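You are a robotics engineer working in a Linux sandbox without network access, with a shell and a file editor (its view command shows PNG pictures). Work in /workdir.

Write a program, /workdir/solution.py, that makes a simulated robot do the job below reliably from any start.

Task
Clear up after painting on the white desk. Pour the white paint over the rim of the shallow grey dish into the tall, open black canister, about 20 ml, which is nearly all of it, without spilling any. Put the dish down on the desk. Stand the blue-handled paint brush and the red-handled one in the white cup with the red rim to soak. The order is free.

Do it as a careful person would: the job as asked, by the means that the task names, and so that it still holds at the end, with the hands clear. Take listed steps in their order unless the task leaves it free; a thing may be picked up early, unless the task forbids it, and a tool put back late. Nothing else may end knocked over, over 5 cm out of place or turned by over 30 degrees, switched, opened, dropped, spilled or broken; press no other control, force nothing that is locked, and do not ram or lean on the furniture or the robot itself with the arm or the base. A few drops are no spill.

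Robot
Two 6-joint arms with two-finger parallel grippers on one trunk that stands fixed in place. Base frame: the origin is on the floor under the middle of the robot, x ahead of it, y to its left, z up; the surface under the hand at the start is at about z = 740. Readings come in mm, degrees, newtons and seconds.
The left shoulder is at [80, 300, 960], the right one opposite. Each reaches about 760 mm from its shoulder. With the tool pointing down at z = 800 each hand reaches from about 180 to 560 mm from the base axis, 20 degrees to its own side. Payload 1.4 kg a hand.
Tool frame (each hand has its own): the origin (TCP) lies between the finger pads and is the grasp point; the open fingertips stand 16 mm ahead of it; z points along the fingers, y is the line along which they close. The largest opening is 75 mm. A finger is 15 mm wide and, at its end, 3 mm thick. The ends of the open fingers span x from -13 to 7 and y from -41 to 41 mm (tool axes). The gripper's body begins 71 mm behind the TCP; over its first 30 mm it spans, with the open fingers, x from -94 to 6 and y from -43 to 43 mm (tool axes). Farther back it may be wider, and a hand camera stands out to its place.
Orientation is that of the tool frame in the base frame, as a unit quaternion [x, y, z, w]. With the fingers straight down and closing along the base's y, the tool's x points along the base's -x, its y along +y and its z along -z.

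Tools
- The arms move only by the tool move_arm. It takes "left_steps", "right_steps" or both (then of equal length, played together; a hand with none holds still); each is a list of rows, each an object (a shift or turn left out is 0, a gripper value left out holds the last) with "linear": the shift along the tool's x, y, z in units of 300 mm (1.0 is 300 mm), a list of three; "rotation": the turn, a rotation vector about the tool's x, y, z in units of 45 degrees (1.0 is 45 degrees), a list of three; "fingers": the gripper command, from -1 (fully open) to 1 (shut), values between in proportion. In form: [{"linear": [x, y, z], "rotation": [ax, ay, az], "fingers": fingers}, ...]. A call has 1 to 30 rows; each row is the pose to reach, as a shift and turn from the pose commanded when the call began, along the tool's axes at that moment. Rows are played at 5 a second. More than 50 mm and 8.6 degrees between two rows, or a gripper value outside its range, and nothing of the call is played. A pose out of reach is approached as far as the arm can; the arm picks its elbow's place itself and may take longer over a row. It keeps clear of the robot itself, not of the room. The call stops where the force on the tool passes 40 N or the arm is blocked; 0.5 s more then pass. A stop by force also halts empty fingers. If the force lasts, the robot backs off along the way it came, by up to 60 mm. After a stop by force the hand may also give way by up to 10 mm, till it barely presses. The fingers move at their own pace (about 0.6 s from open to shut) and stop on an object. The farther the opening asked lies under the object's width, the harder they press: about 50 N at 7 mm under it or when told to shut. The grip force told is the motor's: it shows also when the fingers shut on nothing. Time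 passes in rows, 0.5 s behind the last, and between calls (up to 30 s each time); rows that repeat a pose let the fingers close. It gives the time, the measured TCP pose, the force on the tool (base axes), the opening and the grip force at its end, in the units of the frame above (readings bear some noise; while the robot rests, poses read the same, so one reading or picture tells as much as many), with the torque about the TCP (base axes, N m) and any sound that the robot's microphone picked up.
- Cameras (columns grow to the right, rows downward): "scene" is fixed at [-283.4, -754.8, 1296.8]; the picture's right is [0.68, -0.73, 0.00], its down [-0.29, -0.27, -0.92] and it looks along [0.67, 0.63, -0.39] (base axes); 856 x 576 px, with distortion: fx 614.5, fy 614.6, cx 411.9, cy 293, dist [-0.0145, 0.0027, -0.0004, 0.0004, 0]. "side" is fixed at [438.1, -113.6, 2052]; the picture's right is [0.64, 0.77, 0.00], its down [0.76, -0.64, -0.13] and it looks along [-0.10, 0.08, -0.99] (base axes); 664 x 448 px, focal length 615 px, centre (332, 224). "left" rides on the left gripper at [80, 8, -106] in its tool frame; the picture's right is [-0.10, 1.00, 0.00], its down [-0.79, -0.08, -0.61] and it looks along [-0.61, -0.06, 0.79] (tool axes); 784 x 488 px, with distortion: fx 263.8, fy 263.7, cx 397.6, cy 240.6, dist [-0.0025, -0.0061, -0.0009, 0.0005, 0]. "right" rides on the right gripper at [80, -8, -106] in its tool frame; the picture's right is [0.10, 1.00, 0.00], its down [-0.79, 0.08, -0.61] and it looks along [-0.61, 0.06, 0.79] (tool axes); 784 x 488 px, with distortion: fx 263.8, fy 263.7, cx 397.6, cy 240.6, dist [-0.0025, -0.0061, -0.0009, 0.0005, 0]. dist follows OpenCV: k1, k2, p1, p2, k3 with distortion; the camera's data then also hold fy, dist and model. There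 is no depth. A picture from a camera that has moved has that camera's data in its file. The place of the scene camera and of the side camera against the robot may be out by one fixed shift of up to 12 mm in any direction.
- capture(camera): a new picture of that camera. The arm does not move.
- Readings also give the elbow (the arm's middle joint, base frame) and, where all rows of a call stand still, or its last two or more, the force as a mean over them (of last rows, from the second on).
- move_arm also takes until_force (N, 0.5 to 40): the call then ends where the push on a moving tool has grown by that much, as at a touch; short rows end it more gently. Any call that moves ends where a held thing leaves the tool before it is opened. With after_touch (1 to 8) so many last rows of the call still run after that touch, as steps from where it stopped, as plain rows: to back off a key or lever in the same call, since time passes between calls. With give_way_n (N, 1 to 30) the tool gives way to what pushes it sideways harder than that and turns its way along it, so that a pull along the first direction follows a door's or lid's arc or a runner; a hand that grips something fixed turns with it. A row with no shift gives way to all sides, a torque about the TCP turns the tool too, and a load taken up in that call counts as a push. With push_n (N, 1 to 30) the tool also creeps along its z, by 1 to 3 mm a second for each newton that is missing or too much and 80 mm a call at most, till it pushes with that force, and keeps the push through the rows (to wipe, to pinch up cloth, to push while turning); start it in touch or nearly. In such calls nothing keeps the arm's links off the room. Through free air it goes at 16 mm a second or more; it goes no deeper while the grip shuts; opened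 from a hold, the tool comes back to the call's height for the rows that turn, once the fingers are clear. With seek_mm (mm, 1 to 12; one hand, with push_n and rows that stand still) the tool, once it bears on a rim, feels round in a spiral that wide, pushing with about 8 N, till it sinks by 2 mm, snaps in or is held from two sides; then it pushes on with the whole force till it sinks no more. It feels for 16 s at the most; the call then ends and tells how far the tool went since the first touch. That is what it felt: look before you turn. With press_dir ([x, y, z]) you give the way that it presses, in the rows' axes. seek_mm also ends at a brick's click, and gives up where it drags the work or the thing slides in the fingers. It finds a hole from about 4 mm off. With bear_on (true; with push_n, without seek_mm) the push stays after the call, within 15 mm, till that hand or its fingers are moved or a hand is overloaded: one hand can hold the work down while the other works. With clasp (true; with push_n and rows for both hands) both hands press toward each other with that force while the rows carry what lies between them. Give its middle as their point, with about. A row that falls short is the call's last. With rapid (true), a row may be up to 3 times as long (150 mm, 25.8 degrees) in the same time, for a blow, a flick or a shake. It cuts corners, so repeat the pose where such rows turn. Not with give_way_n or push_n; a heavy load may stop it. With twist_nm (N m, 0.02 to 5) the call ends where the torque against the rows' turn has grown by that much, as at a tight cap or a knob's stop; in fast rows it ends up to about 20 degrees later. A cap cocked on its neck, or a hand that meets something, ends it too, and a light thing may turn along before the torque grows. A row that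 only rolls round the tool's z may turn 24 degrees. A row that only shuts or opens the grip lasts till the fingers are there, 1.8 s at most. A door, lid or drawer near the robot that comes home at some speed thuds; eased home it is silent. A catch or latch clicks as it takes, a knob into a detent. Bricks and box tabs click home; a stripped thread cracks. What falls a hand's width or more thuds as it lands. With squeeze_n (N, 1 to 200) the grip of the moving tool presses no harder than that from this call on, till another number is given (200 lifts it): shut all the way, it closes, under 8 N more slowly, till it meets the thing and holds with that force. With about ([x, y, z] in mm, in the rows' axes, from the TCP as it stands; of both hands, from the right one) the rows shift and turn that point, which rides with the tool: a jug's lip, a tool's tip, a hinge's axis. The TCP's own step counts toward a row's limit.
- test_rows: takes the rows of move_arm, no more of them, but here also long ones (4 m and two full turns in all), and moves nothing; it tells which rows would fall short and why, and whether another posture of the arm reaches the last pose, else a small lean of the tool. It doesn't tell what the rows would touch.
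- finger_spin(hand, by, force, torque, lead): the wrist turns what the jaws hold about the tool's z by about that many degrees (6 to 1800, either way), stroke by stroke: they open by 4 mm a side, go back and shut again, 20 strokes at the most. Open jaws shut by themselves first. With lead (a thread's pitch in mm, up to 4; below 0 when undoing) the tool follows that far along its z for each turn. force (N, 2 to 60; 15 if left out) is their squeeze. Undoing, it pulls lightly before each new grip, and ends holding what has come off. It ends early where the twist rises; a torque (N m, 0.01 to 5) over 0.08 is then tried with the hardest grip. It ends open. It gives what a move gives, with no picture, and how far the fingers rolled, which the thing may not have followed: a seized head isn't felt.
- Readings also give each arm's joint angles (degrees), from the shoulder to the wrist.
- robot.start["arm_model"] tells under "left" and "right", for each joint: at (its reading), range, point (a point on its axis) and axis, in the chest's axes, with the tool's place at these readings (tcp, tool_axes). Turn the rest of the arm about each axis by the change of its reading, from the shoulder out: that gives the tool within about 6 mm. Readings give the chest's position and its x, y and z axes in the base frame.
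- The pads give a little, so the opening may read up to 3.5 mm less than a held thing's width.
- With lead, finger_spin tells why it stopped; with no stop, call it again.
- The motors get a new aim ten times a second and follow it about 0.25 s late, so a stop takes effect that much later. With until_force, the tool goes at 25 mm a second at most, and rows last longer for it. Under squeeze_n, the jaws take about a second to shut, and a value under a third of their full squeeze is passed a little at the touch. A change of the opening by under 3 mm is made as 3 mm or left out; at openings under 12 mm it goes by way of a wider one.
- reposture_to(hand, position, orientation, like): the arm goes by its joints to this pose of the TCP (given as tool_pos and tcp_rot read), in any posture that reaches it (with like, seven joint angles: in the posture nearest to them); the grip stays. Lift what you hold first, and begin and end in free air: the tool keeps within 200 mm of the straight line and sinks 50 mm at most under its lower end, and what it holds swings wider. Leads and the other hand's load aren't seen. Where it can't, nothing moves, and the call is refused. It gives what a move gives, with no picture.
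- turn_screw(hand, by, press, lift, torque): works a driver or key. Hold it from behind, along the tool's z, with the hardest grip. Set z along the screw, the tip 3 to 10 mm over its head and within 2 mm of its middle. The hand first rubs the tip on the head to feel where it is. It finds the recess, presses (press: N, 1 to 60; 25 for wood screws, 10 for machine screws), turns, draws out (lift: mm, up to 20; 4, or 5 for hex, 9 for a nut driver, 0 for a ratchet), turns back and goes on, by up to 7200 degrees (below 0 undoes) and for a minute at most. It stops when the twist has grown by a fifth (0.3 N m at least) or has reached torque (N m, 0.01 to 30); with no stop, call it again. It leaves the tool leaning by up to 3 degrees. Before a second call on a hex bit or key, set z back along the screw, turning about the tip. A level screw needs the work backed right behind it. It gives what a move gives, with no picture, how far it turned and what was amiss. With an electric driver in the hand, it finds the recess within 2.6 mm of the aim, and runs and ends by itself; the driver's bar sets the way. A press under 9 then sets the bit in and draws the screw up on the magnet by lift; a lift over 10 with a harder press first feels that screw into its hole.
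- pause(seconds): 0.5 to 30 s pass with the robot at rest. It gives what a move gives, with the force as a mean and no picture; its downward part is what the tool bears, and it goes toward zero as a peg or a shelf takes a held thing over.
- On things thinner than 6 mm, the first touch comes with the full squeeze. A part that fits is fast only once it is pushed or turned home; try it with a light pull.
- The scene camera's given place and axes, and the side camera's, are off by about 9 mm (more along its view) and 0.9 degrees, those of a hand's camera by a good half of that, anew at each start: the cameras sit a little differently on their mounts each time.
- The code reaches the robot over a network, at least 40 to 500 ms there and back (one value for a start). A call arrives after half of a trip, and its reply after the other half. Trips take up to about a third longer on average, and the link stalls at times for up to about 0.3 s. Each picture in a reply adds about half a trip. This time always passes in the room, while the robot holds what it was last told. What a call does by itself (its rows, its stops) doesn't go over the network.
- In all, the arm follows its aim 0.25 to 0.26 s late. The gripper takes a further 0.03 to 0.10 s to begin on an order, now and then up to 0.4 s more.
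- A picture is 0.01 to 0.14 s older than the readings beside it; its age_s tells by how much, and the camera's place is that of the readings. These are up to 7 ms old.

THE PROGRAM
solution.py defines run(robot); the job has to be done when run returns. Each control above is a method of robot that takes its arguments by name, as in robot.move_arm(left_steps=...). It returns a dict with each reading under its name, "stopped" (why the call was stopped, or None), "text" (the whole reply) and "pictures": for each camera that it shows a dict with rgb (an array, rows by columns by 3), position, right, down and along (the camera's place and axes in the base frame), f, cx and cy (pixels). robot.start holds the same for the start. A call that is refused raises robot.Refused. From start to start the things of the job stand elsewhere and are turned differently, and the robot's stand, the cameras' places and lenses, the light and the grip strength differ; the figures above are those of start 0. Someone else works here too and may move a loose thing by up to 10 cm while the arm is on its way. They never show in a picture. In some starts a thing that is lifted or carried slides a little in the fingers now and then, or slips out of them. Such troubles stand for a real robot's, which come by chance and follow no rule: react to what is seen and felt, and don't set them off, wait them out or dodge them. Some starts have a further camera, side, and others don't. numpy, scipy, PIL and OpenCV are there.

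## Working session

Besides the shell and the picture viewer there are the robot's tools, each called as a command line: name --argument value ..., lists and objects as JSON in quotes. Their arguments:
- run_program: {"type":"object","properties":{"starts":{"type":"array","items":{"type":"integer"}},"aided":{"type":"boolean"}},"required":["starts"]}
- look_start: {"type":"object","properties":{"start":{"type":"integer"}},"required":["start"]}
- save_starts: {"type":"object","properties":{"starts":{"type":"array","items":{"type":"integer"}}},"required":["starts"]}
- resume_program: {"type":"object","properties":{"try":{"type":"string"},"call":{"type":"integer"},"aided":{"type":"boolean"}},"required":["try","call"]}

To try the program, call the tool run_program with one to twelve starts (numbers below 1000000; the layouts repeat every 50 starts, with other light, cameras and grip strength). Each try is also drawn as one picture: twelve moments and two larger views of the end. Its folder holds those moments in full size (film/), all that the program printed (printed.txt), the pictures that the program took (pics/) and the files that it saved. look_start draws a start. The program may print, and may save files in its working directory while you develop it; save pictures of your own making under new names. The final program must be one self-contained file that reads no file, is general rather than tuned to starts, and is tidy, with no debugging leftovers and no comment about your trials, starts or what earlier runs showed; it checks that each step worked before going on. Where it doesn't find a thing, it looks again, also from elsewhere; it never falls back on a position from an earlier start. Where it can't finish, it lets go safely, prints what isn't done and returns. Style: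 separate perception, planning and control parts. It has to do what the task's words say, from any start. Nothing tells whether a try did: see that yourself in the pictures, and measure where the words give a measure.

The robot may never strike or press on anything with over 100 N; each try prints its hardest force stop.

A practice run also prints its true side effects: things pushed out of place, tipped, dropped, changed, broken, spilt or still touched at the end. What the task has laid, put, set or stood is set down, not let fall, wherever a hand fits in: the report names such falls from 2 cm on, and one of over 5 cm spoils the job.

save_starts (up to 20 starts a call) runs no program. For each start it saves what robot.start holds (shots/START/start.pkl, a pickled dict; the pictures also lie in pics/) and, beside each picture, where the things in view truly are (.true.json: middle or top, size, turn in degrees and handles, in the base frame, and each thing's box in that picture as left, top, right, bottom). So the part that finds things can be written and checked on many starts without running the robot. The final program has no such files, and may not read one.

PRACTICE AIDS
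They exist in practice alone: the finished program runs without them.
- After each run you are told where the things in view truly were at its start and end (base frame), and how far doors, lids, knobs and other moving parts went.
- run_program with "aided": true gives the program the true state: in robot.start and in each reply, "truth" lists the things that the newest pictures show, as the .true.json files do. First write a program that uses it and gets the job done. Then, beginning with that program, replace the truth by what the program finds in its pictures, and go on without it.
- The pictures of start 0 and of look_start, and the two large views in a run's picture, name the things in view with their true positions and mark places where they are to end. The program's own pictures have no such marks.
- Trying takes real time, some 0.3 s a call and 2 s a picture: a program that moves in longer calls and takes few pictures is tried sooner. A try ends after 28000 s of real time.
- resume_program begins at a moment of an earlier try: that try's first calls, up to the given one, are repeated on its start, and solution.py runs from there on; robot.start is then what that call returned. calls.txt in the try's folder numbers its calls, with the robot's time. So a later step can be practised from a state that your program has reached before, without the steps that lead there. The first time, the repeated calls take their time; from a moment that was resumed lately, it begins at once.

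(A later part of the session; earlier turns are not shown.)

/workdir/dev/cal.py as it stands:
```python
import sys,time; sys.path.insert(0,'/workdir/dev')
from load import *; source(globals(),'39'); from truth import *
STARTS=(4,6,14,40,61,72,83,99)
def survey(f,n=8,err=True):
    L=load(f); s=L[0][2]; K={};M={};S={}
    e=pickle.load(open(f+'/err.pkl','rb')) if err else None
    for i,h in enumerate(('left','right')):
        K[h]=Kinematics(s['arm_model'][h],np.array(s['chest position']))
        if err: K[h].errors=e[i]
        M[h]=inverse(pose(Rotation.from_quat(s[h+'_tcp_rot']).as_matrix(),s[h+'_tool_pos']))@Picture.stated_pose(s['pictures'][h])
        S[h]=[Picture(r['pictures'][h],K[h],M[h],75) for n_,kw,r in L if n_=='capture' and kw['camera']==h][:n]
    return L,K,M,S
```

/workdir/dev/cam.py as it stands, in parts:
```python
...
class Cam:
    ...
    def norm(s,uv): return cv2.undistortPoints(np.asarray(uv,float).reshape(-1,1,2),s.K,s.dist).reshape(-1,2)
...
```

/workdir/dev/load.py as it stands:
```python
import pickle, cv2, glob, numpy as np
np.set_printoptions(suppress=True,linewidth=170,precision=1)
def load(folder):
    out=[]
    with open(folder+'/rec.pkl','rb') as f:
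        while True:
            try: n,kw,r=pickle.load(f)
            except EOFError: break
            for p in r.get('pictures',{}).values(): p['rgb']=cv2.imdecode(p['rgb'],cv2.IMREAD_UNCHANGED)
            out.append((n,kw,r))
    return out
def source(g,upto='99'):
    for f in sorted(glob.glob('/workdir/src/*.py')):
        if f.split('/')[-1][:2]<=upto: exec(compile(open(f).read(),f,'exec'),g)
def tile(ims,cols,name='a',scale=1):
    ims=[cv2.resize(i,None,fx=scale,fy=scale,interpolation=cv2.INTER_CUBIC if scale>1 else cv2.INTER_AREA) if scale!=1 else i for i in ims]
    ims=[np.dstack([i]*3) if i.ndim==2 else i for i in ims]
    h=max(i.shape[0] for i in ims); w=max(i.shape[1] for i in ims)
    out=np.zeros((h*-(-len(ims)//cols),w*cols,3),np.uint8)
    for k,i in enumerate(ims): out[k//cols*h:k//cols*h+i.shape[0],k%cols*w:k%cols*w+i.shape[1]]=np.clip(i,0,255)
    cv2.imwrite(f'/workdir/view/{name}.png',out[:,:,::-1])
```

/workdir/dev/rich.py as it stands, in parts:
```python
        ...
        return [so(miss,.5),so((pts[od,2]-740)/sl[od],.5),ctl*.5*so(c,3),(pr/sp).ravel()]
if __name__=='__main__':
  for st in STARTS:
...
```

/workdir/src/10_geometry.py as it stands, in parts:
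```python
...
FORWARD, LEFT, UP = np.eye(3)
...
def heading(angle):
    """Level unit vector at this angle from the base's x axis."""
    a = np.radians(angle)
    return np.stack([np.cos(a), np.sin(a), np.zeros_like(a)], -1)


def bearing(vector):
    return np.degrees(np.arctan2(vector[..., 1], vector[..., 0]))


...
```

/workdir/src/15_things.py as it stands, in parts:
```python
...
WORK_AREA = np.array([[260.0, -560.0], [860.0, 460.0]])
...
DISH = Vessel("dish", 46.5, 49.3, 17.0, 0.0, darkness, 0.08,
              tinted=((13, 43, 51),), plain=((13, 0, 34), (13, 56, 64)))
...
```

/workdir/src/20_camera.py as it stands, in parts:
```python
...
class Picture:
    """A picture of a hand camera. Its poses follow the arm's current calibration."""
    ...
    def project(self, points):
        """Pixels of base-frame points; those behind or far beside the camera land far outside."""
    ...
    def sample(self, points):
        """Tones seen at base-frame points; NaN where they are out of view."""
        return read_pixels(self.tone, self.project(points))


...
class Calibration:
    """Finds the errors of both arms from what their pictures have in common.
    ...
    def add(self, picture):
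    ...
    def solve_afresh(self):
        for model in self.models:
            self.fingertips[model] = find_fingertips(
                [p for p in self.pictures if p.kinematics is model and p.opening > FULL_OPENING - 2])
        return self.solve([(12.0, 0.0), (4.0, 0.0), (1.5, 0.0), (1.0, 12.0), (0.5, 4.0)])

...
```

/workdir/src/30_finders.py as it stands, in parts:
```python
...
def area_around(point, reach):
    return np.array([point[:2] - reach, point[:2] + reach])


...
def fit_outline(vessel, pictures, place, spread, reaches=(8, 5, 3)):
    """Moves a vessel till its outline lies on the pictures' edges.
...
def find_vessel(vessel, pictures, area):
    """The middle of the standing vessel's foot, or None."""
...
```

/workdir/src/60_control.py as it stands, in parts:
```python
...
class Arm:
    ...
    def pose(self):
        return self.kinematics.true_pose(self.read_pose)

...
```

View /workdir/view/a.png

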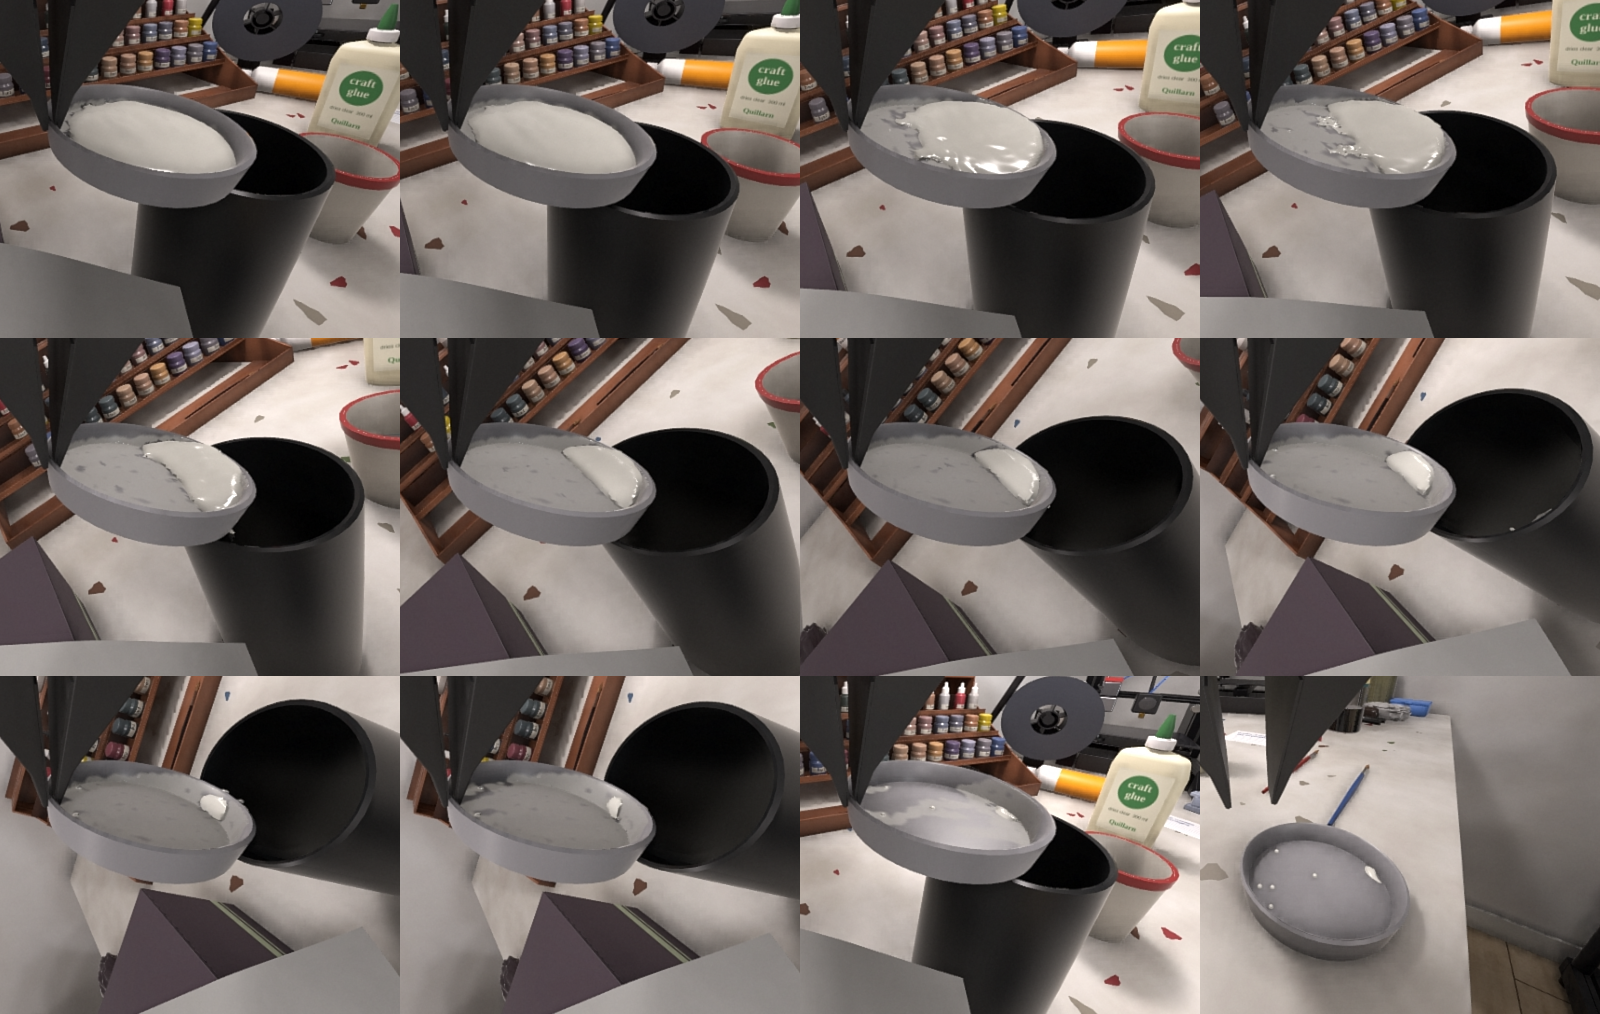

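View /workdir/view/b.png

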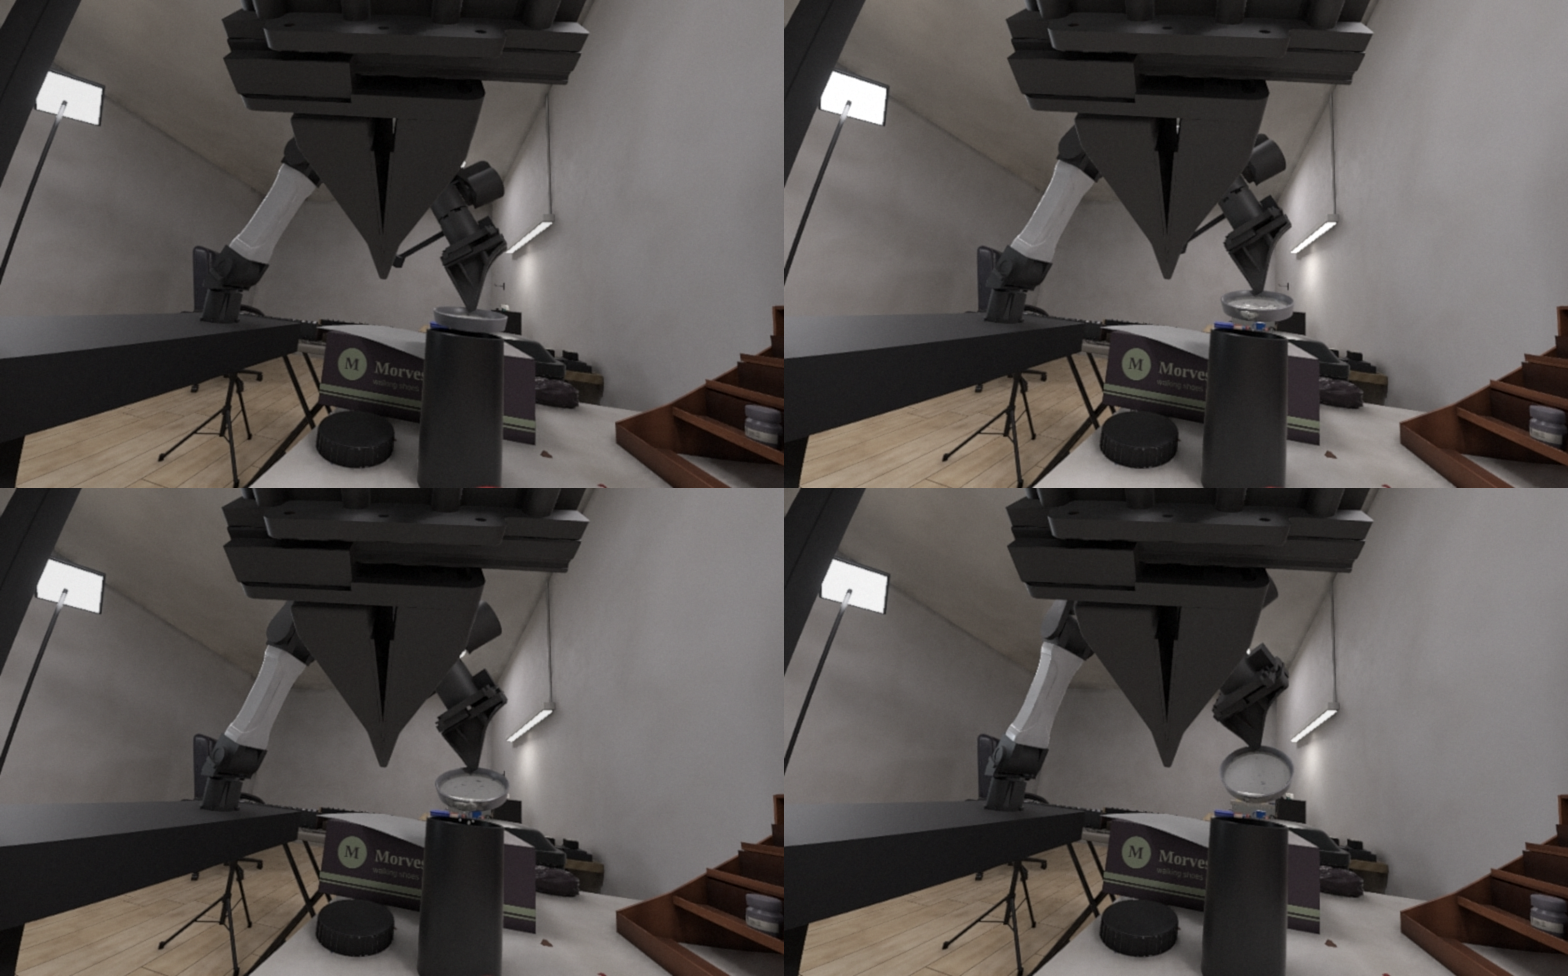

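```bash
cd /workdir
cd dev; cat > t5.py <<'E'
from cal import *
import os
def calibrated(f):
    L,K,M,S=survey(f,err=os.path.exists(f+'/err.pkl')); P=S['left']+S['right']
    if not os.path.exists(f+'/err.pkl'):
        C=Calibration(list(K.values()),list(M.values()))
        for p in P: C.add(p)
        C.solve_afresh(); pickle.dump(np.array([K[h].errors for h in K]),open(f+'/err.pkl','wb'))
    return L,K,M,S,P
if __name__=='__main__':
  np.set_printoptions(precision=2); ims=[]
  for f in sorted(glob.glob('/workdir/runs/00[678]*')):
    L,K,M,S,P=calibrated(f); c=find_vessel(DISH,P,WORK_AREA); out=[]; prof=[]
    for p in P:
        v=c+[0,0,17]-p.eye; el=np.degrees(np.arctan2(-v[2],np.hypot(*v[:2]))); d=np.linalg.norm(v)
        if d>400 or el>62: continue
        ch,a,n=fit_outline(DISH,[p],lambda s,_:pose(position=c+np.r_[s,0]),np.array([5.,5]),(3,2))
        az=bearing(v)+np.arange(-30,31,2.); t=np.arange(-4,28,.25)
        Q=c+np.r_[ch,0]+heading(az)[:,None]*(46.5-(17-t)*.2)[None,:,None]+t[None,:,None]*UP
        g=p.sample(Q).mean(-1)
        if np.isnan(g).any(): continue
        g=np.median(g,0); dg=np.gradient(g)
        def edge(s,lo,hi):
            m=(t>lo)&(t<hi); k=np.argmax(s*dg*m); w=np.maximum(s*dg,0)**2*(abs(t-t[k])<2); return w@t/w.sum()
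        out.append((edge(-1,0,13),edge(1,14,27)-3*np.tan(np.radians(el)),el))
    out=np.array(out); print(f[-12:],len(out),'paint',np.median(out[:,0]).round(2),'exposed',np.median(out[:,1]-out[:,0]).round(2),'+-',(np.std(out[:,1]-out[:,0])).round(2))
    p=S['left'][2]; u=p.project(c+[0,0,10]).astype(int); k=3.2; R=60
    im=cv2.warpAffine(p.rgb,np.array([[k,0,-k*(u[0]-R)],[0,k,-k*(u[1]-R)]]),(385,385),flags=cv2.INTER_CUBIC); ims.append((im*(235/np.percentile(im,99)))[::-1,::-1])
  tile(ims,4)
E
python3 t5.py
```

```text
/006_start14 6 paint 8.31 exposed 6.94 +- 1.05
s/006_start4 5 paint 8.63 exposed 6.98 +- 0.34
/006_start40 5 paint 8.66 exposed 6.84 +- 0.54
s/006_start6 2 paint 8.1 exposed 5.39 +- 1.91
/006_start61 3 paint 8.75 exposed 6.86 +- 0.68
/006_start72 3 paint 8.71 exposed 6.53 +- 0.33
/006_start83 6 paint 8.63 exposed 6.92 +- 0.44
/006_start99 7 paint 8.72 exposed 7.12 +- 0.44
/007_start22 5 paint 7.92 exposed 6.94 +- 0.35
s/007_start4 5 paint 8.73 exposed 7.18 +- 0.54Traceback (most recent call last):
  File "/workdir/dev/t5.py", line 26, in <module>
    out=np.array(out); print(f[-12:],len(out),'paint',np.median(out[:,0]).round(2),'exposed',np.median(out[:,1]-out[:,0]).round(2),'+-',(np.std(out[:,1]-out[:,0])).round(2))
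                                                                ~~~^^^^^
IndexError: too many indices for array: array is 1-dimensional, but 2 were indexed
```

View /workdir/view/a.png

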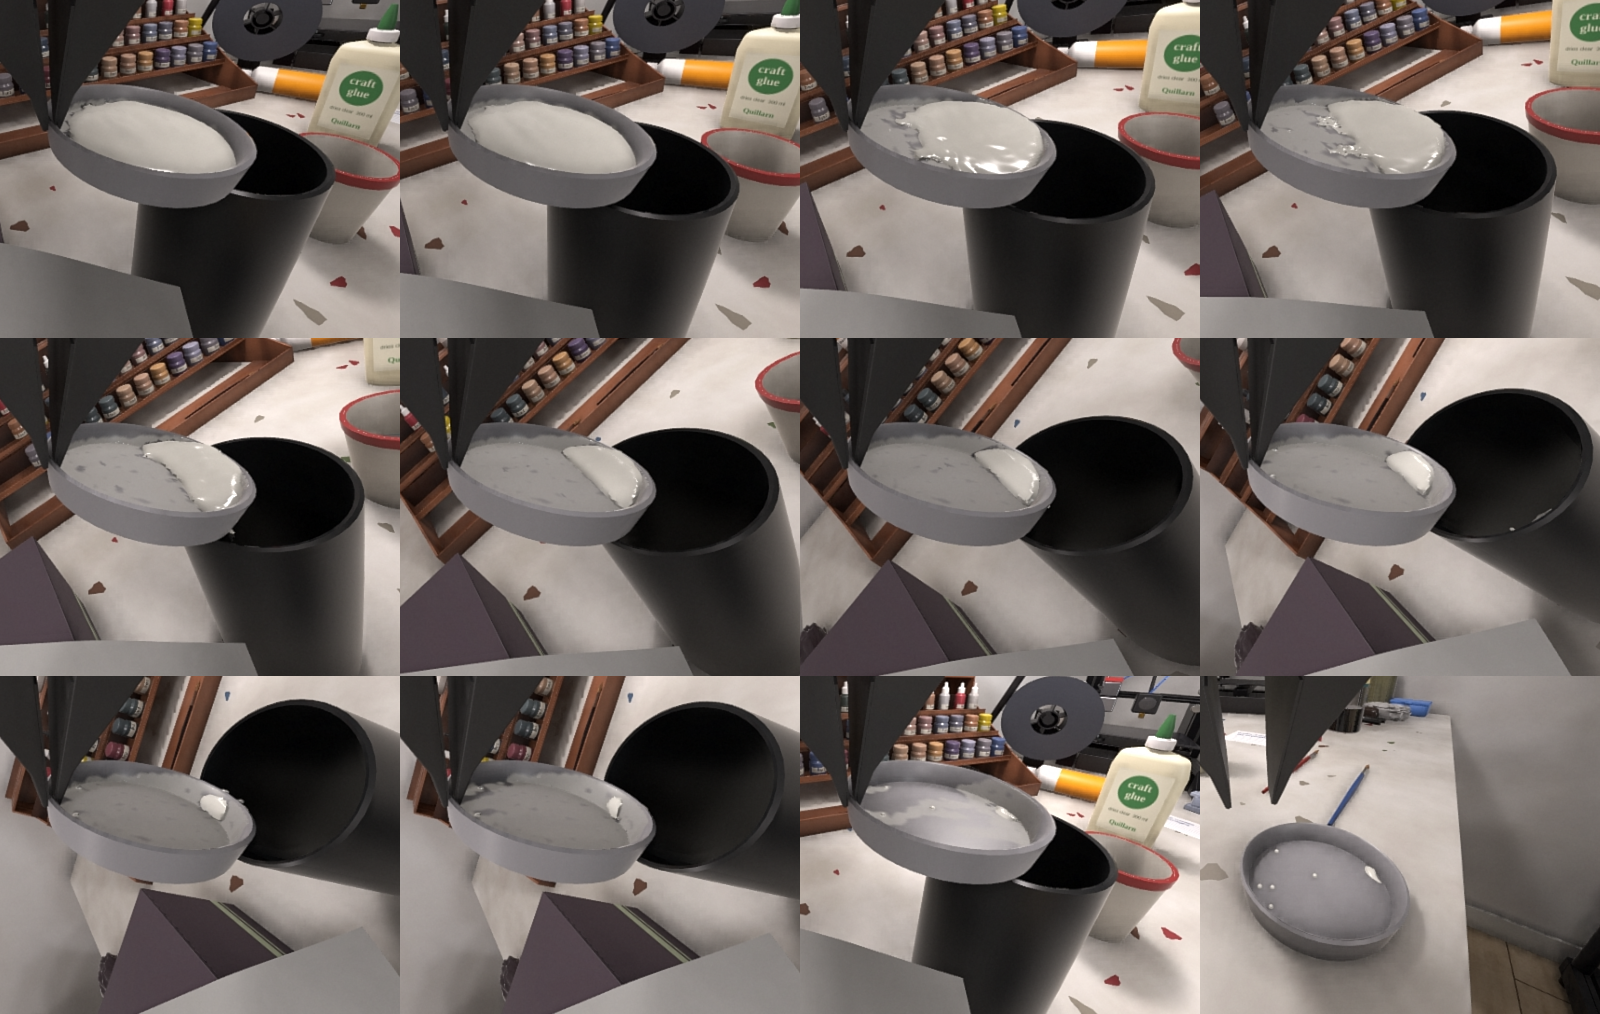

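```bash
cd /workdir/dev; rm -f ../view/*.png; cat > t6.py <<'E'
from cal import *
f='/workdir/runs/008_start7'; L,K,M,S=survey(f,err=False); eL,eR,g,st,can=pickle.load(open(f+'/x.pkl','rb')); K['left'].errors=eL; K['right'].errors=eR
def pic(i):
    h=L[i][1]['camera']; w=[r[h+'_width'] for n,k,r in L[:i] if n=='move_arm'][-1]
    return Picture(L[i][2]['pictures'][h],K[h],M[h],w)
if __name__=='__main__':
  ims=[]
  for i in (105,47):
    p=pic(i); c=find_vessel(DISH,[p],area_around(st[:3,3],50)); print(c,st[:3,3])
    if c is None: c=st[:3,3]+[3,-6,0]*np.array(i>100)
    u=p.project(c+[0,0,10]).astype(int); k=6; R=130
    A=np.array([[k,0,-k*(u[0]-R)],[0,k,-k*(u[1]-70)]]); im=cv2.warpAffine(p.rgb,A,(1560,840),flags=cv2.INTER_CUBIC); im=(255*(im/np.percentile(im,99)).clip(0,1)**1.2).astype(np.uint8)
    for r,h,col in ((49.3,17,(0,255,0)),(46.3,17,(0,255,255)),(46.5,0,(255,0,0)),(43.5,4,(255,0,255))):
        for q in p.project(c+r*heading(np.arange(0,360,10))+h*UP)@A[:,:2].T+A[:,2]: cv2.circle(im,tuple(q.round().astype(int).tolist()),2,col,-1)
    ims.append(im[::-1,::-1])
  tile(ims,1,scale=.9)
E
python3 t6.py
```

```text
[ 389.9 -111.1  740. ] [ 385.1 -104.8  740. ]Traceback (most recent call last):
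  File "/workdir/dev/t6.py", line 12, in <module>
    A=np.array([[k,0,-k*(u[0]-R)],[0,k,-k*(u[1]-70)]]); im=cv2.warpAffine(p.rgb,A,(1560,840),flags=cv2.INTER_CUBIC); im=(255*(im/np.percentile(im,99)).clip(0,1)**1.2).astype(np.uint8)
                                                           ~~~~~~~~~~~~~~^^^^^^^^^^^^^^^^^^^^^^^^^^^^^^^^^^^^^^^^^^
cv2.error: OpenCV(4.12.0) /io/opencv/modules/imgproc/src/imgwarp.cpp:2729: error: (-215:Assertion failed) (M0.type() == CV_32F || M0.type() == CV_64F) && M0.rows == 2 && M0.cols == 3 in function 'warpAffine'
```

View /workdir/view/a.png

```text
The path /workdir/view/a.png does not exist. Please provide a valid path.
```

```bash
cd /workdir/dev; sed -i 's/k=6;/k=6.;/' t6.py; python3 t6.py
```

```text
[ 389.9 -111.1  740. ] [ 385.1 -104.8  740. ]
None [ 385.1 -104.8  740. ]
```

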